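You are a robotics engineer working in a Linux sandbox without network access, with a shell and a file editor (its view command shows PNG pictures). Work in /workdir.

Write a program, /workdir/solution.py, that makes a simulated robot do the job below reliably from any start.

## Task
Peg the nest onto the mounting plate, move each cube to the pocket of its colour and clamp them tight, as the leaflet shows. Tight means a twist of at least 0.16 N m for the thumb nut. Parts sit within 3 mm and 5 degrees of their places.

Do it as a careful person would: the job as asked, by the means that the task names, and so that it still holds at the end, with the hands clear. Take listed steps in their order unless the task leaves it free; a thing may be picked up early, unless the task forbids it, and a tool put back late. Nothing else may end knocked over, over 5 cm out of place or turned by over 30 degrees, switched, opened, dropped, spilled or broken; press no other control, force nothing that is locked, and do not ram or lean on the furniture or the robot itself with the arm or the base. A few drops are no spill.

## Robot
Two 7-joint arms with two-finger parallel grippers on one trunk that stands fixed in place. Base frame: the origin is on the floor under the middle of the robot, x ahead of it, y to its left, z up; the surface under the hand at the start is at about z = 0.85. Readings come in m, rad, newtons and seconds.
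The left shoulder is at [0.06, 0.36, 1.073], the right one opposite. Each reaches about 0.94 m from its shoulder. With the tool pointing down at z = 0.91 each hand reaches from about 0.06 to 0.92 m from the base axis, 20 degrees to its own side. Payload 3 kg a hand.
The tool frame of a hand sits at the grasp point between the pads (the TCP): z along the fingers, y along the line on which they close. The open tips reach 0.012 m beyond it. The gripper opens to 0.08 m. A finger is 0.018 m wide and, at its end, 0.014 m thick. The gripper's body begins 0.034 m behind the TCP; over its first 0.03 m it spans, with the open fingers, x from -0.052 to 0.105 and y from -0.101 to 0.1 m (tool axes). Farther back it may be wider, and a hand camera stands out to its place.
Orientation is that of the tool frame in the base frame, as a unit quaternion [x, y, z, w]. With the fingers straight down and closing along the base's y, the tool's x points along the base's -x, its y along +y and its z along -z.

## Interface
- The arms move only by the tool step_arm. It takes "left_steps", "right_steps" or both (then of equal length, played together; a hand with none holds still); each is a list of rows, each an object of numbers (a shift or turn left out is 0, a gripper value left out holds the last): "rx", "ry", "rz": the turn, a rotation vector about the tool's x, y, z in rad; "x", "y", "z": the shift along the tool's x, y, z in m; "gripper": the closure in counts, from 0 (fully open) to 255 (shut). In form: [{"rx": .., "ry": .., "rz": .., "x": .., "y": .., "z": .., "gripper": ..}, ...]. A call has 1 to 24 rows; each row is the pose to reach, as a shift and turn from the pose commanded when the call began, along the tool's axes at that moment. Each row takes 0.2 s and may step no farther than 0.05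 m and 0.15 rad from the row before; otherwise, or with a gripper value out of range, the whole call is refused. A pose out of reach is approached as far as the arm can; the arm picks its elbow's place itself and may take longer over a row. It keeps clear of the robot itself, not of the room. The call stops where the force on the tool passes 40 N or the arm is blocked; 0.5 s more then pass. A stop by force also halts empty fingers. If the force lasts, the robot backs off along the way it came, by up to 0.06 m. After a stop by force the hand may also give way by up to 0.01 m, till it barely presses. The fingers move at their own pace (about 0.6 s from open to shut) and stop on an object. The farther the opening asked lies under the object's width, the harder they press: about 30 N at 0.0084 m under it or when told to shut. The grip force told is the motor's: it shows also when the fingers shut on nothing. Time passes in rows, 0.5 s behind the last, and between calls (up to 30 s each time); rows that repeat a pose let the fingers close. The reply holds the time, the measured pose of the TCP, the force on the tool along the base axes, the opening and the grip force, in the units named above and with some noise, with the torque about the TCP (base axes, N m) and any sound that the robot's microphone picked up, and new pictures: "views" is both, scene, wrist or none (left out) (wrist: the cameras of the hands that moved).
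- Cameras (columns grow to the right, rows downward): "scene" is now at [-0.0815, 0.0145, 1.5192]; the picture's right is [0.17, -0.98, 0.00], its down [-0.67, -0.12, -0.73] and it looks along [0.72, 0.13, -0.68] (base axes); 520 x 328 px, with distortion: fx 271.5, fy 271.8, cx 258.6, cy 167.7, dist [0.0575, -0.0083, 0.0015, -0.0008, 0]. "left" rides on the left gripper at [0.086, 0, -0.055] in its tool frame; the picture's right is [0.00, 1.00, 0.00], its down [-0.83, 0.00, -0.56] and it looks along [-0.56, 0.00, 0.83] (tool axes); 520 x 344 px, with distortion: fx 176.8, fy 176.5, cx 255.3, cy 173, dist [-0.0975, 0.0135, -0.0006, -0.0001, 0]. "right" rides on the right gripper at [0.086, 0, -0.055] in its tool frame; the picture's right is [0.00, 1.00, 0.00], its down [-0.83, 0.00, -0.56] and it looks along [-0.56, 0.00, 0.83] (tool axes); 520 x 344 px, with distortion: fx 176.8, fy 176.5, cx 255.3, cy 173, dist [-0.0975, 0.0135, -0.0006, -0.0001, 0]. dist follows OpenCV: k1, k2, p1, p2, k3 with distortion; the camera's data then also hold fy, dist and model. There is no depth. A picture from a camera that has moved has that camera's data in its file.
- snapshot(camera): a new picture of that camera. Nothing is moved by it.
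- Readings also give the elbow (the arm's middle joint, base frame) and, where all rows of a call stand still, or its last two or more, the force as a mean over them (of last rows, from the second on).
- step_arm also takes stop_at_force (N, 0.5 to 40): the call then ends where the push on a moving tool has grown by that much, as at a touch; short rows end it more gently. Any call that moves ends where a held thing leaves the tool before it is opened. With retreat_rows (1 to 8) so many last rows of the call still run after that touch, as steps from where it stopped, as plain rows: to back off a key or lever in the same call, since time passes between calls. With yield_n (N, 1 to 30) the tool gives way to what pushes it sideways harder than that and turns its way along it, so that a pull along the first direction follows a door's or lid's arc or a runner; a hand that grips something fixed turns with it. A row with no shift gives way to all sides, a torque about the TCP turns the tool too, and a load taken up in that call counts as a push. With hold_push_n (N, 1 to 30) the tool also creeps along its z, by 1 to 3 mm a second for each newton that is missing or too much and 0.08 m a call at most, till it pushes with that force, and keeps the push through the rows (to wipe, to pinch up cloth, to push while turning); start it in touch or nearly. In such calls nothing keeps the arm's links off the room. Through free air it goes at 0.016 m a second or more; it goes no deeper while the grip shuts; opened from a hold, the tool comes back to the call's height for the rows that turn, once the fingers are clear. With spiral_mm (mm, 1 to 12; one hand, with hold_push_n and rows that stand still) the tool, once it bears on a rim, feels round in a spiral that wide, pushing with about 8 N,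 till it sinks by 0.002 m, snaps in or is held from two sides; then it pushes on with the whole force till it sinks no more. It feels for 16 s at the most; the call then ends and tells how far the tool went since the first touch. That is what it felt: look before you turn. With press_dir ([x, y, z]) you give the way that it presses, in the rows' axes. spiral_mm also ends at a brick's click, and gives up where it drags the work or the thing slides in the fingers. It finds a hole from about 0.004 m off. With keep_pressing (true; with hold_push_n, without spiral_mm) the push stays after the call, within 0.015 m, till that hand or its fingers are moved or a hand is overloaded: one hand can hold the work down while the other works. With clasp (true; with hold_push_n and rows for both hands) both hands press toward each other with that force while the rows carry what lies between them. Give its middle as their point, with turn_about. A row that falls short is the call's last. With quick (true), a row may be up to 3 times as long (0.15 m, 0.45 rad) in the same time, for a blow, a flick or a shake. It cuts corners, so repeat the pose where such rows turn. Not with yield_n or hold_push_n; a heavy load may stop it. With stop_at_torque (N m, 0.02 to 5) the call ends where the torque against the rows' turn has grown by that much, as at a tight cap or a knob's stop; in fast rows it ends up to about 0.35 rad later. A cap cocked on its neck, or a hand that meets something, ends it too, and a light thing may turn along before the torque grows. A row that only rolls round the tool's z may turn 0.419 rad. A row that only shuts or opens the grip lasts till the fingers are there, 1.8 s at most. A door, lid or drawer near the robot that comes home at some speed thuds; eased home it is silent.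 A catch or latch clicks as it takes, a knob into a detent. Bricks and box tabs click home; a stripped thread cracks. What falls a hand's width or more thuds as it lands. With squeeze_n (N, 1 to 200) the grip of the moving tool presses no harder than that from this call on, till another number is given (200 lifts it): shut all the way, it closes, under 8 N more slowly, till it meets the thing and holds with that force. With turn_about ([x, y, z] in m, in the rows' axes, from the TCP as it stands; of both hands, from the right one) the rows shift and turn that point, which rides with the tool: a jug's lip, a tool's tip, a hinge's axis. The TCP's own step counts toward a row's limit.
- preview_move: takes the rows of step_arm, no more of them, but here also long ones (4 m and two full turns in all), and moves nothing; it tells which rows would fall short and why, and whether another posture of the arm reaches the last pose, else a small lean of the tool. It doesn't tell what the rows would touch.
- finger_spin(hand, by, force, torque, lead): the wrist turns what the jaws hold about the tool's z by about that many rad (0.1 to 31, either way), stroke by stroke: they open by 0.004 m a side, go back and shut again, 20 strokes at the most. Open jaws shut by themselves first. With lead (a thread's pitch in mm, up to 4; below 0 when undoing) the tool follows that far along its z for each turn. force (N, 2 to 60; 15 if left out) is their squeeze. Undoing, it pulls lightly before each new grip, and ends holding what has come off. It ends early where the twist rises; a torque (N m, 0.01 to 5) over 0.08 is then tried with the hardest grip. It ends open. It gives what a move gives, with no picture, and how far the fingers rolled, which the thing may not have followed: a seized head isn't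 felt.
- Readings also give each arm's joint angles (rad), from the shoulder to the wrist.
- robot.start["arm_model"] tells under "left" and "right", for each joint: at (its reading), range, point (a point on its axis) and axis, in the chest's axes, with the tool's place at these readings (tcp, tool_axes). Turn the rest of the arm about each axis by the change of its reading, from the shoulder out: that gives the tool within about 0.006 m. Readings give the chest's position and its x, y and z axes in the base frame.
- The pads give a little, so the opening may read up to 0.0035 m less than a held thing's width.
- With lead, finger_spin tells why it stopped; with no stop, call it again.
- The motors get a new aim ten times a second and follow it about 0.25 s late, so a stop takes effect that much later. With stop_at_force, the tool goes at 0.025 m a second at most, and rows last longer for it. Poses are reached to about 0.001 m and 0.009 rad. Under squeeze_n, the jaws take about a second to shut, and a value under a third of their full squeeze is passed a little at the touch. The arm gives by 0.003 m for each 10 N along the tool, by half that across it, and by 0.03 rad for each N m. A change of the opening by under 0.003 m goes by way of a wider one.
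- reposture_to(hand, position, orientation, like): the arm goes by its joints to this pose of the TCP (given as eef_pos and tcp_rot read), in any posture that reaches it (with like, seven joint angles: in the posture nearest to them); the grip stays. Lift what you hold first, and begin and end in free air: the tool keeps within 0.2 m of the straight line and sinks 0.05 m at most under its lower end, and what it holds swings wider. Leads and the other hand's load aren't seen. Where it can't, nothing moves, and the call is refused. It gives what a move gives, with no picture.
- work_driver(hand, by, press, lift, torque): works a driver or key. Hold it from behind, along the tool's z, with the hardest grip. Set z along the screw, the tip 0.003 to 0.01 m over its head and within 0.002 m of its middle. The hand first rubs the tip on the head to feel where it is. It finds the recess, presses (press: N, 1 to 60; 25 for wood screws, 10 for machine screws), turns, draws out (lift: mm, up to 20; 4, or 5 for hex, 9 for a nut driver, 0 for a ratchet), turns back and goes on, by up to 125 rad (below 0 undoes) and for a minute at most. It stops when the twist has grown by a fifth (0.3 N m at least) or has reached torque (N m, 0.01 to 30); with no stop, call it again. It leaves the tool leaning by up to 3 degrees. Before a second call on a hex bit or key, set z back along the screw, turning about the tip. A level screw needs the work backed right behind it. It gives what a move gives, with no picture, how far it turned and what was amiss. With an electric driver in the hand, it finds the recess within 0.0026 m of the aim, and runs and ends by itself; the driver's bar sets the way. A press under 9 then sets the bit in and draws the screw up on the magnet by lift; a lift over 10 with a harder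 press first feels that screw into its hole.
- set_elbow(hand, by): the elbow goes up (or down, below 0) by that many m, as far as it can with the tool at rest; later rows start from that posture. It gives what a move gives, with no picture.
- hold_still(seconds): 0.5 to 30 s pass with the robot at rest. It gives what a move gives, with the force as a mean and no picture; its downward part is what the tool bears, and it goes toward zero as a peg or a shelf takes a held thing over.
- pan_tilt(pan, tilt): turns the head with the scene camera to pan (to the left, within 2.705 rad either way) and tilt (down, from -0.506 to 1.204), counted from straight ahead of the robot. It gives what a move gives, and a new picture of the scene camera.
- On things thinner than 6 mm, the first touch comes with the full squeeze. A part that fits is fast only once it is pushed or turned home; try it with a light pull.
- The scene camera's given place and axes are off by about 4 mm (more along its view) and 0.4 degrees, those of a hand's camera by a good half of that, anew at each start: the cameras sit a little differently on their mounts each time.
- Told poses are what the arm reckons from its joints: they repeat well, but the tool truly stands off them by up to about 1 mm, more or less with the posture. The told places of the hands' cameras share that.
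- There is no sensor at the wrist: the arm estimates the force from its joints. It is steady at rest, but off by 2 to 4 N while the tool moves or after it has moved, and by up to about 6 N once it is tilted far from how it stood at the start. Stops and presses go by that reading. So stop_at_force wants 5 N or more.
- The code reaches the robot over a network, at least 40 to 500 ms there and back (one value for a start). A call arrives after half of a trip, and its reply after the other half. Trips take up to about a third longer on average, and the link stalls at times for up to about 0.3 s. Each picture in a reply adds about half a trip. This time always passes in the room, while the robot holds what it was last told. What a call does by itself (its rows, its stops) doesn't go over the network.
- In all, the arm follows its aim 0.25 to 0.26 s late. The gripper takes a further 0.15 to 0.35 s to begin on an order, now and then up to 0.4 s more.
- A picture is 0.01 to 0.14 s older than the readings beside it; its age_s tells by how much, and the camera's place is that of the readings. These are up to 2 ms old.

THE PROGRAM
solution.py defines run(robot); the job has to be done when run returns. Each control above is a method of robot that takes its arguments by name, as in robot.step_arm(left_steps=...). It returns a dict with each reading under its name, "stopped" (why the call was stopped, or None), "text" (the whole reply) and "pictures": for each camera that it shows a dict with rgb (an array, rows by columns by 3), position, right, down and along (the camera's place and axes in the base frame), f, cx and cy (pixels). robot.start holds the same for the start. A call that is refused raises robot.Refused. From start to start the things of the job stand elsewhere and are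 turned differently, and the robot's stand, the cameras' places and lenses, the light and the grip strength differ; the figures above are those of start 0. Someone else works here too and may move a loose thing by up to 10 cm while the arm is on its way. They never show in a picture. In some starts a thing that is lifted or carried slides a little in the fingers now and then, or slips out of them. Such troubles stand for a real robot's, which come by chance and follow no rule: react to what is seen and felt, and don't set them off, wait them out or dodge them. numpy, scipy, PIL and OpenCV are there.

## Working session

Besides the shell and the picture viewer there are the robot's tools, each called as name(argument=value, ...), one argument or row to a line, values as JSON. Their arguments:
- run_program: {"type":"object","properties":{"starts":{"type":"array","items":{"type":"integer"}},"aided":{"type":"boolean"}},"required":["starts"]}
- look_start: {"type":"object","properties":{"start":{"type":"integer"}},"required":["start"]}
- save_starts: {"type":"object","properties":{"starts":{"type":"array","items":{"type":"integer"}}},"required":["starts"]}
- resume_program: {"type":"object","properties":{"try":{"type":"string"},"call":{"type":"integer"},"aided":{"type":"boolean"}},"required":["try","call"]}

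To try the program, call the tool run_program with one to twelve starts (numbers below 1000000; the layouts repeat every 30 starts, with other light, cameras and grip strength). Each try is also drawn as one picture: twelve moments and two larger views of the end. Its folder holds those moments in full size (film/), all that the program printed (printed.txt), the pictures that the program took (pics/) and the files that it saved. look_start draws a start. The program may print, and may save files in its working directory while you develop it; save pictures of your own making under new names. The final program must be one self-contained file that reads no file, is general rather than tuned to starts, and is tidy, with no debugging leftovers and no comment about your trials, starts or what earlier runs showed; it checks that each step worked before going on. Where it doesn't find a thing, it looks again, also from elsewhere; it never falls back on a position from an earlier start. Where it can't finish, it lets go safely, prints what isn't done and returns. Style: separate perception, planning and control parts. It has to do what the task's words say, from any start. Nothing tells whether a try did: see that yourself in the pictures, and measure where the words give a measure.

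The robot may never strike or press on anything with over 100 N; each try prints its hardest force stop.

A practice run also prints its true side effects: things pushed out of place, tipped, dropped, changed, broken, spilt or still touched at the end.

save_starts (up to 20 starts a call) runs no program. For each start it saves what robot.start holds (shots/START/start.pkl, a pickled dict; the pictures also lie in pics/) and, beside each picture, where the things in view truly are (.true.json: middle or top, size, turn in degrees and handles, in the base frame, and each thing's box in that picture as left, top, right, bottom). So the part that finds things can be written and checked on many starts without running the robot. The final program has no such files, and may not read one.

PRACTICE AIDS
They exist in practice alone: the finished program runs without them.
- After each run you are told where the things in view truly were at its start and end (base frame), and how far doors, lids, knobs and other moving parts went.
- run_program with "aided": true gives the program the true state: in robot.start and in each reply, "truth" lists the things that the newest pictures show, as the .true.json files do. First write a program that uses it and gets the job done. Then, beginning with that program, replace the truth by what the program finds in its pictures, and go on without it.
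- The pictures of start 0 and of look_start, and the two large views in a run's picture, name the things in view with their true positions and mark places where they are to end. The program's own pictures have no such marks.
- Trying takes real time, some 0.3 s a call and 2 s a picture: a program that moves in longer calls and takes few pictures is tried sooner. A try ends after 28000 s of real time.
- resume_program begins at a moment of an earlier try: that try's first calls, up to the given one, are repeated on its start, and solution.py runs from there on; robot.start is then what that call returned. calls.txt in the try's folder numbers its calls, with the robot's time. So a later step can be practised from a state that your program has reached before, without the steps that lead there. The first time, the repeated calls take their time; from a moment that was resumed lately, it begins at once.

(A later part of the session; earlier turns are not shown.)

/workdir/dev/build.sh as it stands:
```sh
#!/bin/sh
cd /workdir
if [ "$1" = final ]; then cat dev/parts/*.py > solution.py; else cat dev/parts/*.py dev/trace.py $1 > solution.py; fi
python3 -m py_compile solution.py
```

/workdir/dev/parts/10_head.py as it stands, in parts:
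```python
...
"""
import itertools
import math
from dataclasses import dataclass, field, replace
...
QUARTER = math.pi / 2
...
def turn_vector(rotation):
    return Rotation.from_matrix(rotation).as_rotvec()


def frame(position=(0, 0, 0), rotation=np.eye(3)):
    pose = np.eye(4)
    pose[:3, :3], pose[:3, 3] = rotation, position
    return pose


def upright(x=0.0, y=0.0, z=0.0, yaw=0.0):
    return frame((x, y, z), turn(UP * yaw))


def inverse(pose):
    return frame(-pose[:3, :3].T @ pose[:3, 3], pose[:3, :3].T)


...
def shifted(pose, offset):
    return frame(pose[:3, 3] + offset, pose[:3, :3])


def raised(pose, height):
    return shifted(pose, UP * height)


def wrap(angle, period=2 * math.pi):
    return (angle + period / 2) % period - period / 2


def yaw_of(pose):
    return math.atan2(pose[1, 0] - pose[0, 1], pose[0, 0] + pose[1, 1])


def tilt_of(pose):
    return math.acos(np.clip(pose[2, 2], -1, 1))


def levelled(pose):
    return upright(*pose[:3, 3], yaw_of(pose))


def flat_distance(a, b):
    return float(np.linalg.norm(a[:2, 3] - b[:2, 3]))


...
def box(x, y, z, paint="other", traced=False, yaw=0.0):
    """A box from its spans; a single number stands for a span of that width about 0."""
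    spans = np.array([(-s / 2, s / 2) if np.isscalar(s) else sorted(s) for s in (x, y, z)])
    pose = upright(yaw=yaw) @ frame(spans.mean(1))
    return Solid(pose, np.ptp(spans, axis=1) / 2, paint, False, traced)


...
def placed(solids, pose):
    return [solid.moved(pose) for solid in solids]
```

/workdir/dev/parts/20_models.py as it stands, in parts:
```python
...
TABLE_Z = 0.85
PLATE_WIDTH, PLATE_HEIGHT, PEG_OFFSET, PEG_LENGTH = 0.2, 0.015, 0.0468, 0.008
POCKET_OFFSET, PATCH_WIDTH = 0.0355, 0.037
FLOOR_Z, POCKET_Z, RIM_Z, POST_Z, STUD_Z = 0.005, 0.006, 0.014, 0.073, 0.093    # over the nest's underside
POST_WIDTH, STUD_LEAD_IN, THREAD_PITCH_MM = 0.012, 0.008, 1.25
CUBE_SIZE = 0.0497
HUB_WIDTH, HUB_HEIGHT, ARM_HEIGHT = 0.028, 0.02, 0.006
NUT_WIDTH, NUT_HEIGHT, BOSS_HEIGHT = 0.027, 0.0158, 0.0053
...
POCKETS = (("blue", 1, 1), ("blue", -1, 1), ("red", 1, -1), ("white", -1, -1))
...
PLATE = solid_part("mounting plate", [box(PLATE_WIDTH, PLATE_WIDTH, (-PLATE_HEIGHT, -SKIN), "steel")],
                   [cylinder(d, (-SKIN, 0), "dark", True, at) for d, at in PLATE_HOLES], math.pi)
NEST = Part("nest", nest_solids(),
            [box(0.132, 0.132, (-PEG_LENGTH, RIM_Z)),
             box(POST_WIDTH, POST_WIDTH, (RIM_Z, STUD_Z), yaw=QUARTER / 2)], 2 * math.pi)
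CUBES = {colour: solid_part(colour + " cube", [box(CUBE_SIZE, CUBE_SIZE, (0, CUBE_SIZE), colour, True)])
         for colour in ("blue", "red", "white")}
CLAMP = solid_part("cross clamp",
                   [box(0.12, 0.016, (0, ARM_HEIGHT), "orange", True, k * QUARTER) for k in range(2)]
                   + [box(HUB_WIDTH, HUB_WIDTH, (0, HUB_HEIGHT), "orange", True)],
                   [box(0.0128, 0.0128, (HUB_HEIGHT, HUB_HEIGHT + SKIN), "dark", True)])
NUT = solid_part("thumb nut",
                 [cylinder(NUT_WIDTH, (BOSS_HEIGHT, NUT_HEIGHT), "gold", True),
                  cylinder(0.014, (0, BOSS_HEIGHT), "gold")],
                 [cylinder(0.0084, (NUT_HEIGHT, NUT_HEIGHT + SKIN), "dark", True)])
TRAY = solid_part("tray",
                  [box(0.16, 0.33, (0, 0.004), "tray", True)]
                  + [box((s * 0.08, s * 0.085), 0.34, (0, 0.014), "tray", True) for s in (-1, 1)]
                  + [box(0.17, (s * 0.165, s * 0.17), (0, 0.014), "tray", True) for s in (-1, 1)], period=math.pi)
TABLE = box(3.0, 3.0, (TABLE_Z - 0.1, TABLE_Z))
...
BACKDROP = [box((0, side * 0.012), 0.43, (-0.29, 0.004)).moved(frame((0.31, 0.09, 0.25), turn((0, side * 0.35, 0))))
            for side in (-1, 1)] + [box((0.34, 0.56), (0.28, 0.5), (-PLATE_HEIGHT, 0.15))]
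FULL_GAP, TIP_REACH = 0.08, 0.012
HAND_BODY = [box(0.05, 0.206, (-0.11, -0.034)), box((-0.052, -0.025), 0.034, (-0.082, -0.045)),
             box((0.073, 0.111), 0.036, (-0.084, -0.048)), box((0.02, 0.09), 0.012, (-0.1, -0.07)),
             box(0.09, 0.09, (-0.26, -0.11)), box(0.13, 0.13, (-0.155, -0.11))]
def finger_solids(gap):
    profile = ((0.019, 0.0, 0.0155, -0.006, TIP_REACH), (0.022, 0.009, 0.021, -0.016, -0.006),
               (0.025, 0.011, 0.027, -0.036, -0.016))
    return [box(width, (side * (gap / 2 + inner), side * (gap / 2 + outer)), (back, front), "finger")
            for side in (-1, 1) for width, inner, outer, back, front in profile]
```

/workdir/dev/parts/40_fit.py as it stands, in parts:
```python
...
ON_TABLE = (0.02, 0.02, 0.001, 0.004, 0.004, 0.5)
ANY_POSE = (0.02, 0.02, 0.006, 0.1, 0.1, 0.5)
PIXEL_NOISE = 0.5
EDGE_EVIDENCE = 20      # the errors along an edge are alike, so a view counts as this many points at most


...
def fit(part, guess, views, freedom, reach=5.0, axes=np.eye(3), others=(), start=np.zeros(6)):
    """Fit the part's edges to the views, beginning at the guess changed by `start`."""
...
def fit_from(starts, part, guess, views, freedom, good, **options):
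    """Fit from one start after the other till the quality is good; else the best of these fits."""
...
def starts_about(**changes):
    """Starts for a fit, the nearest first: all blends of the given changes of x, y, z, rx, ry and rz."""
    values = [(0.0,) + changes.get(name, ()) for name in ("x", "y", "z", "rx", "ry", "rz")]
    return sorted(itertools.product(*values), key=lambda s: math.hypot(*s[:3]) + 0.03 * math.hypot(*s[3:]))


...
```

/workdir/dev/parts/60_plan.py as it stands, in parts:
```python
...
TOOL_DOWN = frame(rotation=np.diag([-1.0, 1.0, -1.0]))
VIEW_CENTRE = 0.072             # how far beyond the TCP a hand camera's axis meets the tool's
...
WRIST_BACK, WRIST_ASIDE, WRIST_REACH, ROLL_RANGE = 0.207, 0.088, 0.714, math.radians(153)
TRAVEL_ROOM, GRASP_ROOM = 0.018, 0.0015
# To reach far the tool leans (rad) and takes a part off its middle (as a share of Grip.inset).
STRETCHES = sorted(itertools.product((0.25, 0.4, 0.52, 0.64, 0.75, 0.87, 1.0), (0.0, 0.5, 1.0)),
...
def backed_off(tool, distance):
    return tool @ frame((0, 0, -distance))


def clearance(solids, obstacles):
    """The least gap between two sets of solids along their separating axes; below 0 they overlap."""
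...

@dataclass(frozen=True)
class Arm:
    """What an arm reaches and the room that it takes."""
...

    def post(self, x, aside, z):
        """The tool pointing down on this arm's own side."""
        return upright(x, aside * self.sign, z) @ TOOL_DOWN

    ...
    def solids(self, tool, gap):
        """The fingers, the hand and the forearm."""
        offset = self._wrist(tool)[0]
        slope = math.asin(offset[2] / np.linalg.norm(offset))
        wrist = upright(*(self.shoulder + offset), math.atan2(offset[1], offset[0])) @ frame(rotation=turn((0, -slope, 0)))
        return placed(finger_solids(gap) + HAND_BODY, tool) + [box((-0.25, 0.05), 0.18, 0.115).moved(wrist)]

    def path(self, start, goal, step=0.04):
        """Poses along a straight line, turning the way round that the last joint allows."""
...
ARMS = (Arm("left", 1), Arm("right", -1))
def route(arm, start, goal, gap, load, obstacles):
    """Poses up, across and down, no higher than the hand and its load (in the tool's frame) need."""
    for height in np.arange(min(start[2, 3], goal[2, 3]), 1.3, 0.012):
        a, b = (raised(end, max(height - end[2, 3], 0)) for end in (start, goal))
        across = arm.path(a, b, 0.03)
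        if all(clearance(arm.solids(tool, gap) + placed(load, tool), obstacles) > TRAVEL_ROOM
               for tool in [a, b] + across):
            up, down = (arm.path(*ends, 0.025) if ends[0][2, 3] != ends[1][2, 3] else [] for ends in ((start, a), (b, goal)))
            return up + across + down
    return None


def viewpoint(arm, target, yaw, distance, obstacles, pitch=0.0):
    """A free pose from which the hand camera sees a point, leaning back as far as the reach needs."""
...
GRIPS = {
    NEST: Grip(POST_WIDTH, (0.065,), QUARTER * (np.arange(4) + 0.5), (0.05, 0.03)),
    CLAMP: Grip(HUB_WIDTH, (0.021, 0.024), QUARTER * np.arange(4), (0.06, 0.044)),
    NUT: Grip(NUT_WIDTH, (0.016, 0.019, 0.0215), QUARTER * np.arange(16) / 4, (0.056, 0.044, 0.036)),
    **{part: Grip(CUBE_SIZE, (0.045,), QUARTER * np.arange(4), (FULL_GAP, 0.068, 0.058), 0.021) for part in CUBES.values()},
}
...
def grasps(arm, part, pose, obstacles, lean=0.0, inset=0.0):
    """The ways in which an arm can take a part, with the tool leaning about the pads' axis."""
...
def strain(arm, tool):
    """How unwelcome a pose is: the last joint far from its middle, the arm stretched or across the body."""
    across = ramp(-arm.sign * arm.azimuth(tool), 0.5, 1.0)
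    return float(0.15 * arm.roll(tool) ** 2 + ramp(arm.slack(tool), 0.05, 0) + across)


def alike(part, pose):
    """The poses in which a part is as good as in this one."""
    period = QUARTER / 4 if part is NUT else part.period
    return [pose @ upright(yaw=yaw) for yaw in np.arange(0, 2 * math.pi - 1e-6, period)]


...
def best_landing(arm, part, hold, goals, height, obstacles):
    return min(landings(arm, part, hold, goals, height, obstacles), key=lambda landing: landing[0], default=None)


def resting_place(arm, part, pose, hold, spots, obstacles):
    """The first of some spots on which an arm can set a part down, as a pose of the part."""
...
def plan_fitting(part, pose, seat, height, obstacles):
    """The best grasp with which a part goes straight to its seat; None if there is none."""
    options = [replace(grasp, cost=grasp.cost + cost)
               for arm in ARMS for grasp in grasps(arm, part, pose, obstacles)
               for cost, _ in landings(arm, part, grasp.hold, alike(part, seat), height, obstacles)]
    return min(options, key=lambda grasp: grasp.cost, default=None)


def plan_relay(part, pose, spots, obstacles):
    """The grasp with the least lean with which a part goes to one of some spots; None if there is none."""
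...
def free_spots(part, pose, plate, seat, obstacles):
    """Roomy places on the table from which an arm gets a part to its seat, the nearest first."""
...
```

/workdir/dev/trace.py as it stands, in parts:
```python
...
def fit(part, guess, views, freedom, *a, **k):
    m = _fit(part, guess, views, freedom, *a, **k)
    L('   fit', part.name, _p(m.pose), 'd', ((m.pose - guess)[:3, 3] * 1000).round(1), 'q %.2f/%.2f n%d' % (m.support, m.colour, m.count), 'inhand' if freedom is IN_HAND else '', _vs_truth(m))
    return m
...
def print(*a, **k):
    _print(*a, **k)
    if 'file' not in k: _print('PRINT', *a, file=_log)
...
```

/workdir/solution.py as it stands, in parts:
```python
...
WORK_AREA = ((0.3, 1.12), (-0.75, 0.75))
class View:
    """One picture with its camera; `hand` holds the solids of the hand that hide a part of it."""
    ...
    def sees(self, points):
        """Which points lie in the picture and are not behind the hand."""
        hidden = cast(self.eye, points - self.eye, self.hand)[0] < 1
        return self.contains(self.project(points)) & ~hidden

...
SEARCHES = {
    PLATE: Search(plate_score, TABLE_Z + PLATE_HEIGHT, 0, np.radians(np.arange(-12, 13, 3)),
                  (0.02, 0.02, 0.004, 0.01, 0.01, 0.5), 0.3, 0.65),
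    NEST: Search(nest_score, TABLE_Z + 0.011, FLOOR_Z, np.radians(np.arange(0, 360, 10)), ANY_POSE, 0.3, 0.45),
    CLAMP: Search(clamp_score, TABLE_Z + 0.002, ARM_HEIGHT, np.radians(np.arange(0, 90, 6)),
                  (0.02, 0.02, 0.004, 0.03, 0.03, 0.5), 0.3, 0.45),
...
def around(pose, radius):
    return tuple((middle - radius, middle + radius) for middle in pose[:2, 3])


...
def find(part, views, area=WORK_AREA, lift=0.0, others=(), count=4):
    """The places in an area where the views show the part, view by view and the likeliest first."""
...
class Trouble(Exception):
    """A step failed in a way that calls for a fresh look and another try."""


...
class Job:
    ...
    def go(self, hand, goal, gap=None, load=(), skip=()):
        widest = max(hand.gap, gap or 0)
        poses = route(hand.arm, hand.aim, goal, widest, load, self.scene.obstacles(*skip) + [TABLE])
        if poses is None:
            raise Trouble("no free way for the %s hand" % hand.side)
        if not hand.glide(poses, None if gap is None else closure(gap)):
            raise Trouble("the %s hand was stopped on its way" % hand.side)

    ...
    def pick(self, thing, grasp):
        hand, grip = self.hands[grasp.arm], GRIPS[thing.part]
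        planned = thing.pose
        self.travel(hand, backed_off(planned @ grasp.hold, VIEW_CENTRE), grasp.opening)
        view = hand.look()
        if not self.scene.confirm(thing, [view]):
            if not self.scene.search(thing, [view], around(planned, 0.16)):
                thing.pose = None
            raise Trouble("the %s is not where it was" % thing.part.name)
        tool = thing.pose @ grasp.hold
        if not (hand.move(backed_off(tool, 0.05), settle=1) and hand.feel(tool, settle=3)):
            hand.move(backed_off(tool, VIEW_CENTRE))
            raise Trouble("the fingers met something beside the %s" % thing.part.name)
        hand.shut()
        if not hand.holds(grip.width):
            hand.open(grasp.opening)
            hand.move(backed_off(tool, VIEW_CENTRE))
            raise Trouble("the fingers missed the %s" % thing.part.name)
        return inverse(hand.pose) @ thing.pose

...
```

```bash
cd /workdir; cat > dev/parts/70_control.py <<'E'
# --------------------------------------------------------------------------
# Control
# --------------------------------------------------------------------------

MAX_ROWS, SETTLE_ROWS = 24, 3
SHUT = 255
TOUCH_N = 8.0


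def closure(gap):
    return int(np.clip(round(SHUT * (1 - gap / FULL_GAP)), 0, SHUT))


def rows_to(start, poses):
    """Rows that take the tool from one pose through others."""
    steps = (inverse(start) @ pose for pose in poses)
    return [dict(zip(("x", "y", "z", "rx", "ry", "rz"), map(float, (*step[:3, 3], *turn_vector(step[:3, :3])))))
            for step in steps]


class Hand:
    """One arm with its gripper and camera."""

    def __init__(self, robot, arm):
        self.robot, self.arm, self.side = robot, arm, arm.side
        self.reply = robot.start
        self.correction = np.zeros(6)   # of the camera's mount
        self.bias = np.zeros(3)         # makes the places that the two arms reckon agree
        self.aim = self.pose            # the pose last commanded, from which rows count

    @property
    def pose(self):
        rotation = Rotation.from_quat(self.reply[self.side + "_tcp_rot"]).as_matrix()
        return frame(self.reply[self.side + "_eef_pos"] + self.bias, rotation)

    @property
    def gap(self):
        return self.reply[self.side + "_finger_gap"]

    @property
    def twist(self):
        return self.reply[self.side + "_torque"][2]

    def adjust(self, correction, shift):
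        self.correction, self.bias, self.aim = correction, self.bias + shift, shifted(self.aim, shift)

    def holds(self, width):
        return -0.004 < self.gap - width < 0.002

    def look(self):
        picture = self.robot.snapshot(camera=self.side)["pictures"][self.side]
        return View(picture, self.correction, self.bias, placed(finger_solids(self.gap) + HAND_BODY[:1], self.pose))

    def follow(self, poses, settle=0, gripper=None, **options):
        """Go through the poses; False if the call was stopped or the last pose was missed."""
        poses = list(poses) or [self.aim]
        poses += poses[-1:] * settle
        while poses:
            count = len(poses) if len(poses) <= MAX_ROWS else min(MAX_ROWS, len(poses) - settle - 1)
            rows = rows_to(self.aim, poses[:count])
            if gripper is not None:
                rows[0]["gripper"] = gripper
            self.reply = self.robot.step_arm(**{self.side + "_steps": rows}, **options)
            self.aim, poses = poses[count - 1], poses[count:]
            if self.reply["stopped"] or np.linalg.norm((self.aim - self.pose)[:3, 3]) > 0.008:
                self.aim = self.pose
                return False
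        return True

    def glide(self, poses, gripper=None):
        """Go through free air and come to rest; there the measured pose tells what is commanded."""
        arrived = self.follow(poses, SETTLE_ROWS, gripper)
        error = inverse(self.aim) @ self.pose
        if np.linalg.norm(error[:3, 3]) > 0.0007 or np.linalg.norm(turn_vector(error[:3, :3])) > 0.004:
            self.aim = self.pose
        return arrived

    def glide_to(self, goal, step=0.02):
        return self.glide(self.arm.path(self.aim, goal, step))

    def feel(self, goal, step=0.005, settle=0):
        """Move slowly and stop at a touch."""
        return self.follow(self.arm.path(self.aim, goal, step), settle, stop_at_force=TOUCH_N)

    def open(self, gap):
        self.follow([], settle=2, gripper=closure(gap))

    def shut(self):
        self.follow([], gripper=SHUT)

    def wait(self):
        self.follow([], settle=SETTLE_ROWS)

    def feel_for_hole(self):
        """Push down and feel round in a spiral till the held part sinks."""
        down = (-self.pose[2, :3]).tolist()
        self.reply = self.robot.step_arm(**{self.side + "_steps": [{"z": 0.0}] * 5},
                                         hold_push_n=10, spiral_mm=4, press_dir=down)
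        self.aim = self.pose

    def spin(self, torque):
        """Screw on what lies between the fingers; True once it has stopped the fingers."""
        self.reply = self.robot.finger_spin(hand=self.side, by=31, lead=THREAD_PITCH_MM, torque=torque)
        self.aim = self.pose
        return bool(self.reply["stopped"])

    def try_twist(self, wanted):
        """Grip what lies between the fingers and turn it on; the greatest twist that it bears."""
        self.follow([self.aim @ upright(yaw=0.06)], SETTLE_ROWS)
        idle, greatest = self.twist, 0.0
        self.shut()
        for _ in range(24):
            self.follow([self.aim @ upright(yaw=0.025)], 1)
            greatest = max(greatest, self.twist - idle)
            if greatest >= wanted:
                break
        return greatest


E
git init -q 2>/dev/null; cat > dev/parts/75_scene.py <<'E'
# --------------------------------------------------------------------------
# What is known about the table
# --------------------------------------------------------------------------

IN_HAND = (0.003, 0.0007, 0.004, 0.01, 0.1, 0.015)
IN_PLACE = (0.001, 0.001, 0.0003, 0.002, 0.002, 0.015)
SLIDES = starts_about(x=(-0.005, 0.005), z=(0.005, 0.01, 0.015), ry=(-0.2, 0.2))
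SETTLINGS = starts_about(z=(-0.005, 0.005), rx=(-0.25, 0.25), ry=(-0.25, 0.25))
FIXTURE_LIFTS = (PLATE_HEIGHT, PLATE_HEIGHT + POCKET_Z, PLATE_HEIGHT + RIM_Z, PLATE_HEIGHT + CLAMP_Z,
                 PLATE_HEIGHT + CLAMP_Z + HUB_HEIGHT, PLATE_HEIGHT + STUD_Z - STUD_LEAD_IN)
CONFIRMED, GOOD_FIT = 0.45, 0.7


@dataclass(eq=False)
class Thing:
    part: Part
    pose: np.ndarray = None     # where it is, or else where it was last
    known: bool = False
    seated: bool = False

    def put(self, pose):
        self.pose, self.known = pose, True


@dataclass(eq=False)
class Seat:
    """Where a part goes."""
    part: Part
    base: Thing
    place: np.ndarray   # in the base's frame
    depth: float        # how far the part goes down between other parts
    thing: Thing = None

    @property
    def pose(self):
        return levelled(self.base.pose) @ self.place

    @property
    def hover(self):
        """The height from which the part is lined up."""
        return self.depth + 0.04

    def takes(self, thing):
        """Whether a thing sits here as it should."""
        if thing.part is not self.part or not thing.known:
            return False
        error = inverse(self.pose) @ thing.pose
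        on_thread = thing.part is NUT
        lowest = -(self.place[2, 3] - HUB_HEIGHT) if on_thread else 0.0
        return (np.linalg.norm(error[:2, 3]) < 0.003 and lowest - 0.004 < error[2, 3] < 0.004
                and tilt_of(error) < (0.14 if on_thread else 0.07)
                and (on_thread or abs(wrap(yaw_of(error), self.part.period)) < 0.08))


class Scene:
    """The places of all things, kept up to date from views."""

    def __init__(self):
        self.plate, self.tray, self.nest, self.clamp, self.nut = map(Thing, (PLATE, TRAY, NEST, CLAMP, NUT))
        self.cubes = [Thing(CUBES[colour]) for colour, _, _ in POCKETS]
        self.parts = [self.nest, *self.cubes, self.clamp, self.nut]
        self.things = [self.plate, self.tray] + self.parts
        self.seats = [Seat(NEST, self.plate, upright(), PEG_LENGTH)]
        self.seats += [Seat(CUBES[colour], self.nest, upright(i * POCKET_OFFSET, j * POCKET_OFFSET, POCKET_Z),
                            RIM_Z - POCKET_Z) for colour, i, j in POCKETS]
        self.seats += [Seat(CLAMP, self.nest, upright(z=CLAMP_Z, yaw=QUARTER / 2), STUD_Z - CLAMP_Z),
                       Seat(NUT, self.clamp, upright(z=STUD_Z - STUD_LEAD_IN - CLAMP_Z), STUD_LEAD_IN)]

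    @property
    def loose(self):
        return [thing for thing in self.parts if not thing.seated]

    def _known(self, left_out):
        return [thing for thing in self.things if thing.known and thing not in left_out]

    def obstacles(self, *left_out):
        backdrop = placed(BACKDROP, self.plate.pose) if self.plate.known else []
        return backdrop + [s for t in self._known(left_out) for s in placed(t.part.hull, t.pose)]

    def screens(self, thing):
        """What may hide a thing from a camera."""
        return self.obstacles(thing, self.plate, self.tray, self.nest)

    def search(self, thing, view, area=WORK_AREA, lifts=(0.0,)):
        """Look for a thing in an area; places that others of its kind take do not count."""
        taken = [other.pose for other in self._known([thing]) if other.part is thing.part]
        for match in find(thing.part, view, area, lifts, self.screens(thing)):
            if all(flat_distance(match.pose, pose) > 0.03 for pose in taken):
                thing.put(match.pose)
                return True
        return False

    def search_widely(self, thing, view):
        """Look for a thing on the table, and then on the fixture."""
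        return self.search(thing, view) or (
            thing in self.parts and self.search(thing, view, around(self.plate.pose, 0.16), FIXTURE_LIFTS))

    def confirm(self, thing, view):
        """Whether a view shows a thing about where it was; its pose is refined."""
        match = fit(thing.part, thing.pose, [view], SEARCHES[thing.part].freedom, 6.0, others=self.screens(thing))
        if match.quality >= CONFIRMED:
            thing.put(match.pose)
        return match.quality >= CONFIRMED

    def measure(self, thing, views):
        """Take a thing's height and tilt as well, from near views."""
        freedom = NUT_POSE if thing.part is NUT else ANY_POSE
        match = fit_from(SETTLINGS, thing.part, thing.pose, views, freedom, GOOD_FIT, others=self.screens(thing))
        if match.quality >= CONFIRMED:
            flat = tilt_of(match.pose) < (0.12 if thing.part is NUT else 0.02)
            thing.put(levelled(match.pose) if flat else match.pose)
        return match.quality >= CONFIRMED

    def follow_up(self, view, target):
        """Keep track of loose things that someone has moved; whether the view shows the target."""
        shown = {}
        for thing in self.loose:
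            if thing.known and (thing is target or np.linalg.norm(thing.pose[:3, 3] - view.eye) < 0.35
                                and view.sees(thing.pose[None, :3, 3]).all()):
                shown[thing] = self.confirm(thing, view) or self.search(thing, view, around(thing.pose, 0.18))
        return shown.get(target, True)

    def line_up(self, base, view, screens):
        """Refine the pose of what a part is about to go onto, by as much as a view shows of it."""
        if base is not self.plate:
            match = fit(base.part, base.pose, [view], IN_PLACE, 4.0, others=self.screens(base) + screens)
            if match.quality >= CONFIRMED:
                base.put(match.pose)

    def fill(self, seat):
        """Whether a seat has its part."""
        for thing in self.loose:
            if seat.thing is None and seat.takes(thing):
                seat.thing, thing.seated = thing, True
        return seat.thing is not None


E
cat > dev/parts/80_job.py <<'E'
# --------------------------------------------------------------------------
# The job
# --------------------------------------------------------------------------

TRIES = 14
TIGHT_NM, CHECK_NM, SPIN_NM = 0.16, 0.2, 0.25
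# The tool's places for a view of the table: ahead of the robot, and out to the arm's own side.
POSTS = ((0.45, 0.48), (0.62, 0.22), (0.45, 0.1), (0.68, 0.45), (0.35, 0.3))


class Trouble(Exception):
    """A step failed in a way that calls for a fresh look and another try."""


@dataclass
class Load:
    """A thing in a hand."""
    hand: Hand
    thing: Thing
    held: np.ndarray    # its pose in the tool's frame
    seat: Seat          # None if it is only to be moved aside
    tries: int = 0

    @property
    def pose(self):
        return self.hand.pose @ self.held

    @property
    def hold(self):
        return inverse(self.held)


class Job:
    def __init__(self, robot):
        self.robot, self.scene = robot, Scene()
        self.hands = {arm: Hand(robot, arm) for arm in ARMS}
        self.load = None
        self.tight = False

    # Moving about

    def travel(self, hand, goal, gap=None):
        """Go to a pose once the other hand has made room."""
        for other in self.hands.values():
            if other is not hand and flat_distance(other.pose, other.arm.post(*POSTS[0])) > 0.05:
                self.park(other)
        self.go(hand, goal, gap)

    def go(self, hand, goal, gap=None):
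        """Go to a pose over everything that is in the way."""
        carried = placed(self.load.thing.part.hull, self.load.held) if self.load and self.load.hand is hand else []
        poses = route(hand.arm, hand.aim, goal, max(hand.gap, gap or 0), carried, self.scene.obstacles())
        if poses is None:
            raise Trouble("there is no free way for the %s hand" % hand.side)
        if not hand.glide(poses, None if gap is None else closure(gap)):
            raise Trouble("the %s hand was stopped on its way" % hand.side)

    def park(self, hand):
        self.go(hand, hand.arm.post(*POSTS[0]))

    # Looking

    def view_from(self, arm, tool):
        self.travel(self.hands[arm], tool, FULL_GAP)
        return self.hands[arm].look()

    def survey(self):
        """Find the plate and whatever else shows from above, and set the cameras right by the plate."""
        scene, views = self.scene, []
        for post in POSTS:
            views = [self.view_from(arm, arm.post(*post)) for arm in ARMS] + views
            if len(views) > 2 and any(scene.search(scene.plate, view) for view in views):
                break
        else:
            raise Trouble("the mounting plate is not to be seen")
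        for thing in [scene.tray] + scene.parts:
            side = 1 if thing in scene.cubes else 0
            any(scene.search(thing, view) for view in views[side::2] + views[1 - side::2])
        for arm in reversed(ARMS):
            self.calibrate(self.hands[arm], first=arm is ARMS[-1])

    def calibrate(self, hand, first):
        plate, views, poses = self.scene.plate, [], []
        for yaw, pitch in ((-1.2, 0), (0, 0), (0, 0.3), (1.0, 0), (2.3, 0)):
            tool = viewpoint(hand.arm, plate.pose[:3, 3], -hand.arm.sign * yaw, 0.19, self.scene.obstacles(), pitch)
            if tool is not None:
                view = self.view_from(hand.arm, tool)
                for match in find(PLATE, view, around(plate.pose, 0.12), others=self.scene.screens(plate))[:1]:
                    views.append(view)
                    poses.append(match.pose)
        if len(views) < 2:
            raise Trouble("the %s camera does not make out the mounting plate" % hand.side)
        correction, seen = calibrate(views, poses)
        if first:
            plate.put(upright(*seen[:2, 3], TABLE_Z + PLATE_HEIGHT, yaw_of(seen)))
        hand.adjust(correction, plate.pose[:3, 3] - seen[:3, 3])

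    def hunt(self, thing):
        """Look for a thing round where it was last, and then all over the table."""
        scene, near = self.scene, []
        if thing.pose is not None:
            spot = upright(*thing.pose[:2, 3], TABLE_Z)
            near = lookouts(ARMS, spot, 0.3, scene.obstacles())[:3]
        for arm, tool in near + [(arm, arm.post(*post)) for post in POSTS for arm in ARMS]:
            if scene.search_widely(thing, self.view_from(arm, tool)):
                return
        raise Trouble("the %s is not to be seen" % thing.part.name)

    def approach(self, thing, grasp):
        """Look at a thing from the side and then from over its grasp, and measure it."""
        scene, hand, planned = self.scene, self.hands[grasp.arm], thing.pose
        hover = backed_off(planned @ grasp.hold, VIEW_CENTRE)
        aside = [tool for _, tool in lookouts([grasp.arm], planned, 0.2, scene.obstacles())
                 if 0.8 < abs(wrap(yaw_of(tool @ TOOL_DOWN) - yaw_of(hover @ TOOL_DOWN))) < 2.2]
        views = []
        for tool in aside[:1] + [hover]:
            self.travel(hand, tool, grasp.opening)
            views.append(hand.look())
            if not scene.follow_up(views[-1], thing):
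                views.pop()
                if tool is hover:
                    break
            elif flat_distance(thing.pose, planned) > 0.02:
                raise Trouble("the %s is not where it was" % thing.part.name)
        else:
            if scene.measure(thing, views) or scene.measure(thing, views[-1:]):
                return
        thing.known = False
        raise Trouble("the %s is not where it was" % thing.part.name)

    def check_load(self):
        """See how the thing lies in the fingers now."""
        load, hand = self.load, self.load.hand
        view = hand.look()
        match = fit_from(SLIDES, load.thing.part, load.pose, [view], IN_HAND, GOOD_FIT, reach=6.0,
                         axes=hand.pose[:3, :3])
        if match.quality < CONFIRMED:
            raise Trouble("the %s does not lie in the fingers as it should" % load.thing.part.name)
        load.held = inverse(hand.pose) @ match.pose
        return view

    # Choosing

    def plan(self, thing, seat, *left_out):
        """A grasp that brings a thing to its seat or nearer to it; without a seat, out of the way."""
        obstacles = self.scene.obstacles(thing, *left_out)
        grasp = plan_fitting(thing.part, thing.pose, seat.pose, seat.hover, obstacles) if seat else None
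        return grasp or plan_relay(thing.part, thing.pose, self.spots(thing, seat, obstacles), obstacles)

    def spots(self, thing, seat, obstacles):
        plate = self.scene.plate.pose
        return free_spots(thing.part, thing.pose, plate, seat.pose if seat else plate, obstacles)

    def choose(self, seat):
        """The thing to take next, its grasp and its seat: one for this seat, or else one that is in its way."""
        loose = [thing for thing in self.scene.loose if thing.known]
        things = [thing for thing in loose if thing.part is seat.part]
        options = [(thing, grasp, seat) for thing in things if (grasp := self.plan(thing, seat))]
        if options:
            return min(options, key=lambda option: option[1].cost)
        for thing, other in itertools.product(things, loose):
            if other is not thing and flat_distance(thing.pose, other.pose) < 0.25 and self.plan(thing, seat, other):
                if grasp := self.plan(other, None):
                    return other, grasp, None
        for thing in things:
            thing.known = False
        raise Trouble("there is no way to take the %s" % seat.part.name)

    # Handling

    def reach_for(self, thing, grasp):
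        """Bring the open fingers down round a thing that was just measured."""
        hand, tool = self.hands[grasp.arm], thing.pose @ grasp.hold
        if clearance(grasp.arm.solids(tool, grasp.opening), self.scene.obstacles(thing) + [TABLE]) < 0:
            raise Trouble("the fingers have no room beside the %s" % thing.part.name)
        if not (hand.glide_to(backed_off(tool, 0.045)) and hand.feel(tool, settle=SETTLE_ROWS)):
            hand.glide_to(backed_off(tool, VIEW_CENTRE))
            raise Trouble("the fingers met something beside the %s" % thing.part.name)

    def pick(self, thing, grasp, seat):
        hand = self.hands[grasp.arm]
        self.reach_for(thing, grasp)
        hand.shut()
        if not hand.holds(GRIPS[thing.part].width):
            hand.open(grasp.opening)
            hand.glide_to(backed_off(hand.aim, VIEW_CENTRE))
            raise Trouble("the fingers missed the %s" % thing.part.name)
        self.load, thing.known = Load(hand, thing, inverse(hand.pose) @ thing.pose, seat), False

    def let_go(self, gap):
        load, self.load = self.load, None
        load.thing.put(levelled(load.pose))
        load.hand.open(gap)
        load.hand.glide_to(raised(load.hand.aim, VIEW_CENTRE))

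    def deliver(self):
        """Fit the thing in the hand if its grasp allows that, else set it down for a better one."""
        load, seat = self.load, self.load.seat
        load.tries += 1
        landing = self.landing(alike(seat.part, seat.pose)) if seat and load.tries <= 2 else None
        if landing is not None:
            self.insert(landing)
        else:
            self.set_down()

    def landing(self, goals):
        load = self.load
        if load.hold[2, 2] > -math.cos(MOST_FITTING_LEAN):
            return None
        best = best_landing(load.hand.arm, load.thing.part, load.hold, goals, load.seat.hover, self.scene.obstacles())
        return best and best[1]

    def set_down(self):
        load, hand, part = self.load, self.load.hand, self.load.thing.part
        obstacles = self.scene.obstacles()
        goal = resting_place(hand.arm, part, load.pose, load.hold, self.spots(load.thing, load.seat, obstacles), obstacles)
        if goal is None:
            raise Trouble("there is no room to set the %s down" % part.name)
        self.travel(hand, raised(goal, 0.03) @ load.hold)
        with contextlib.suppress(Trouble):
            self.check_load()
        hand.feel(raised(goal, 0.008) @ load.hold)
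        hand.feel(raised(goal, -0.004) @ load.hold, 0.0015)
        self.require_load()
        self.let_go(GRIPS[part].openings[0])

    def insert(self, goal):
        load, hand, seat = self.load, self.load.hand, self.load.seat
        place = inverse(seat.pose) @ goal
        self.travel(hand, raised(goal, seat.hover) @ load.hold)
        view = self.check_load()
        self.scene.line_up(seat.base, view, placed(seat.part.solids, load.pose))
        goal = self.landing([seat.pose @ place])
        if goal is None:
            raise Trouble("the %s has shifted in the fingers" % seat.part.name)
        tool = goal @ load.hold
        if hand.glide_to(raised(tool, seat.depth + 0.005), 0.012):
            hand.feel(raised(tool, -0.003), 0.0015)
        self.require_load()
        if hand.pose[2, 3] - tool[2, 3] > 0.004:
            hand.feel_for_hole()
            self.require_load()
        if hand.pose[2, 3] - tool[2, 3] > 0.004:
            hand.glide_to(raised(hand.aim, tool[2, 3] + seat.hover - hand.aim[2, 3]), 0.01)
            raise Trouble("the %s does not go in" % seat.part.name)
        self.let_go(GRIPS[seat.part].width + 0.006)
        load.thing.put(goal)
        match = fit(seat.part, goal, [hand.look()], SEATED_POSE, others=self.scene.screens(load.thing))
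        load.thing.pose, load.thing.known = match.pose, match.quality >= CONFIRMED

    def require_load(self):
        if not self.load.hand.holds(GRIPS[self.load.thing.part].width):
            raise Trouble("the %s has slipped out of the fingers" % self.load.thing.part.name)

    def recover(self):
        """After trouble: note a thing that has left the fingers, and rise clear of it."""
        if self.load:
            hand, thing = self.load.hand, self.load.thing
            hand.wait()
            if not hand.holds(GRIPS[thing.part].width):
                thing.pose, self.load = self.load.pose, None
                hand.glide_to(raised(hand.aim, 0.06))

    def keep_trying(self, step, *arguments):
        """Repeat a step till it tells that it is done."""
        for _ in range(TRIES):
            try:
                if step(*arguments):
                    return
            except (Trouble, self.robot.Refused) as trouble:
                print("Trying again:", trouble)
                self.recover()
        raise Trouble("too many tries")

    # The steps

    def fetch(self, seat):
        """Bring a seat's part one move nearer to it; whether it is there."""
        scene = self.scene
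        if self.load is None:
            for thing in scene.loose:
                if not thing.known and thing.part is seat.part:
                    self.hunt(thing)
            thing, grasp, goal = self.choose(seat)
            self.approach(thing, grasp)
            if scene.fill(seat):
                return True
            self.pick(thing, grasp, goal)
        self.deliver()
        return scene.fill(seat)

    def tighten(self):
        """Spin the nut down and try its twist; whether it is tight on the clamp."""
        scene, nut = self.scene, self.scene.nut
        nut.put(levelled(nut.pose))
        grasp = min((grasp for arm in ARMS for grasp in grasps(arm, NUT, nut.pose, scene.obstacles(nut))),
                    key=lambda grasp: grasp.cost)
        hand = self.hands[grasp.arm]
        self.approach(nut, grasp)
        nut.put(levelled(nut.pose))
        self.reach_for(nut, grasp)
        start = hand.aim
        any(hand.spin(SPIN_NM) for _ in range(5))
        hand.glide_to(frame(hand.aim[:3, 3], start[:3, :3]))
        twist = hand.try_twist(CHECK_NM)
        hand.open(grasp.opening)
        hand.glide_to(raised(hand.aim, VIEW_CENTRE))
        home = scene.clamp.pose[2, 3] + HUB_HEIGHT
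        nut.put(raised(nut.pose, home - nut.pose[2, 3]))
        self.approach(nut, grasp)
        print("The nut bears a twist of %.2f N m and stands %.1f mm over the clamp." % (twist, 1000 * (nut.pose[2, 3] - home)))
        self.tight = twist > TIGHT_NM and nut.pose[2, 3] - home < 0.003
        return self.tight

    def finish(self):
        """Leave the hands empty and clear, and tell what is not done."""
        if self.load:
            with contextlib.suppress(Trouble):
                self.set_down()
        if self.load:
            self.load.hand.feel(raised(self.load.hand.aim, TABLE_Z - self.load.pose[2, 3]))
            self.let_go(GRIPS[self.load.thing.part].openings[0])
        for hand in self.hands.values():
            with contextlib.suppress(Trouble):
                self.park(hand)
        undone = ["the %s is not in place" % seat.part.name for seat in self.scene.seats if seat.thing is None]
        undone += [] if self.tight else ["the thumb nut is not tight"]
        print("Not done: %s." % "; ".join(undone) if undone else "The fixture is built and clamped tight.")

    def run(self):
        try:
            self.survey()
            for seat in self.scene.seats:
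                self.keep_trying(self.fetch, seat)
            self.keep_trying(self.tighten)
        except Trouble as trouble:
            print("Giving up:", trouble)
        finally:
            self.finish()


def run(robot):
    Job(robot).run()
E
rm -rf .git
python3 - <<'E'
def sub(f,a,b):
    s=open(f).read(); assert a in s,(f,a); open(f,'w').write(s.replace(a,b,1))
sub('dev/parts/10_head.py','import itertools\n','import contextlib\nimport itertools\n')
sub('dev/parts/20_models.py','HUB_WIDTH, HUB_HEIGHT, ARM_HEIGHT = 0.028, 0.02, 0.006','CLAMP_Z, HUB_WIDTH, HUB_HEIGHT, ARM_HEIGHT = POCKET_Z + 0.05, 0.028, 0.02, 0.006')
sub('dev/parts/40_fit.py','ANY_POSE = (0.02, 0.02, 0.006, 0.1, 0.1, 0.5)\n','ANY_POSE = (0.02, 0.02, 0.006, 0.1, 0.1, 0.5)\nNUT_POSE = (0.02, 0.02, 0.006, 0.2, 0.2, 0.01)\nSEATED_POSE = (0.01, 0.01, 0.0005, 0.02, 0.02, 0.1)\n')
P='dev/parts/60_plan.py'
sub(P,'''    def post(self, x, aside, z):
        """The tool pointing down on this arm's own side."""
        return upright(x, aside * self.sign, z) @ TOOL_DOWN''','''    def post(self, x, aside):
        """The tool pointing down, high over the table on this arm's own side."""
        return upright(x, aside * self.sign, POST_HEIGHT) @ TOOL_DOWN''')
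sub(P,"TRAVEL_ROOM, GRASP_ROOM = 0.018, 0.0015\n","TRAVEL_ROOM, GRASP_ROOM, POST_HEIGHT, MOST_FITTING_LEAN = 0.018, 0.0015, 1.15, 0.2\nLOW_THINGS = box(3.0, 3.0, (TABLE_Z - 0.1, TABLE_Z + 0.04))     # where a thing may have been moved to unseen\n")
sub(P,"placed(load, tool), obstacles) > TRAVEL_ROOM","placed(load, tool), obstacles + [LOW_THINGS]) > TRAVEL_ROOM")
sub(P,'''@dataclass(frozen=True)
class Grip:''','''def lookouts(arms, spot, distance, obstacles):
    """Arms and poses from which to see a spot from several sides, the easiest first."""
    found = [(arm, viewpoint(arm, spot[:3, 3], yaw, distance, obstacles + [TABLE]))
             for arm in arms for yaw in np.arange(-2.4, 2.5, 0.8)]
    return sorted(((arm, tool) for arm, tool in found if tool is not None),
                  key=lambda item: strain(*item) + 2 * tilt_of(item[1] @ TOOL_DOWN))


@dataclass(frozen=True)
class Grip:''')
T='dev/trace.py'
sub(T,"'inhand' if freedom is IN_HAND else ''","{id(IN_HAND): 'inhand', id(IN_PLACE): 'inplace', id(SEATED_POSE): 'seated', id(ANY_POSE): 'any', id(NUT_POSE): 'any'}.get(id(freedom), ''), 'v%d' % len(views)")
E
dev/build.sh; wc -l solution.py
```

```text
1559 solution.py
```

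run_program(
  starts=[48,31],
  aided=true,
)

```text
start 48: the program ran to its end; ended at 702 s after 260 calls; force stops 1, the hardest at 40 N; side effects: none; picture: runs/018_start48/film.png
truly, at the start (base frame, m): cube nest middle [0.599, 0.174, 0.906], turned -140.0 degrees; blue cube middle [0.746, -0.389, 0.875], turned -24.0 degrees; white cube middle [0.6, -0.386, 0.875], turned -125.0 degrees; red cube middle [0.521, -0.314, 0.875], turned 88.0 degrees; blue cube middle [0.724, -0.145, 0.875], turned -107.0 degrees; cross clamp middle [0.675, 0.365, 0.864], turned -48.0 degrees; thumb nut middle [0.527, 0.35, 0.858], turned -1.0 degrees; nest kit tray middle [0.66, 0.31, 0.857], turned -90.0 degrees
truly, at the end (base frame, m): cube nest middle [0.615, -0.001, 0.907], turned -90.0 degrees; blue cube middle [0.58, 0.034, 0.896], turned 0.0 degrees; white cube middle [0.58, -0.035, 0.896], turned 0.0 degrees; red cube middle [0.65, -0.036, 0.896], turned 90.0 degrees; blue cube middle [0.65, 0.034, 0.896], turned -90.0 degrees; cross clamp middle [0.615, -0.001, 0.931], turned -46.0 degrees; thumb nut middle [0.615, -0.001, 0.949], turned -176.0 degrees; nest kit tray middle [0.66, 0.31, 0.857], turned -90.0 degrees
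truly, parts that move: feeder power switch turns from -12 (shut) to 12 (open) degrees: -12 at the start, -12 to -12 on the way, -12 at the end
Trying again: the white cube has shifted in the fingers
Trying again: the white cube does not lie in the fingers as it should
Trying again: the white cube has shifted in the fingers
Trying again: the white cube does not lie in the fingers as it should
Trying again: the white cube has shifted in the fingers
Trying again: the white cube does not lie in the fingers as it should
Trying again: the fingers missed the cross clamp
Trying again: the fingers missed the thumb nut
Trying again: the thumb nut is not where it was
Trying again: the fingers have no room beside the thumb nut
Trying again: the fingers met something beside the thumb nut
Trying again: the fingers have no room beside the thumb nut
Trying again: the fingers met something beside the thumb nut
Trying again: the fingers have no room beside the thumb nut
The nut bears a twist of 0.36 N m and stands 0.0 mm over the clamp.
The fixture is built and clamped tight.

start 31: the program ran to its end; ended at 508 s after 238 calls; force stops 0; side effects: none; picture: runs/018_start31/film.png
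truly, at the start (base frame, m): cube nest middle [0.65, 0.217, 0.906], turned -162.0 degrees; blue cube middle [0.725, -0.27, 0.875], turned -178.0 degrees; white cube middle [0.84, -0.263, 0.875], turned -107.0 degrees; red cube middle [0.681, -0.135, 0.875], turned -66.0 degrees; blue cube middle [0.885, -0.375, 0.875], turned -40.0 degrees; cross clamp middle [0.675, 0.415, 0.864], turned -48.0 degrees; thumb nut middle [0.534, 0.542, 0.858], turned 147.0 degrees; nest kit tray middle [0.66, 0.361, 0.857], turned -90.0 degrees
truly, at the end (base frame, m): cube nest middle [0.615, 0.049, 0.907], turned -90.0 degrees; blue cube middle [0.651, 0.085, 0.896], turned -180.0 degrees; white cube middle [0.581, 0.014, 0.896], turned -179.0 degrees; red cube middle [0.65, 0.015, 0.896], turned 0.0 degrees; blue cube middle [0.58, 0.085, 0.896], turned 0.0 degrees; cross clamp middle [0.615, 0.05, 0.931], turned -46.0 degrees; thumb nut middle [0.494, 0.288, 0.858], turned -142.0 degrees; nest kit tray middle [0.66, 0.361, 0.857], turned -90.0 degrees
truly, parts that move: feeder power switch turns from -12 (shut) to 12 (open) degrees: -12 at the start, -12 to -12 on the way, -12 at the end
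Trying again: the white cube has shifted in the fingers
Trying again: the thumb nut does not lie in the fingers as it should
Trying again: the thumb nut does not lie in the fingers as it should
Trying again: the left hand was stopped on its way
Trying again: the thumb nut does not lie in the fingers as it should
Trying again: the thumb nut does not lie in the fingers as it should
Trying again: the left hand was stopped on its way
Trying again: the fingers missed the thumb nut
Trying again: the thumb nut is not where it was
Trying again: the fingers have no room beside the thumb nut
Trying again: the thumb nut does not lie in the fingers as it should
Trying again: the thumb nut does not lie in the fingers as it should
Trying again: the thumb nut does not lie in the fingers as it should
Giving up: too many tries
Not done: the thumb nut is not in place; the thumb nut is not tight.
```

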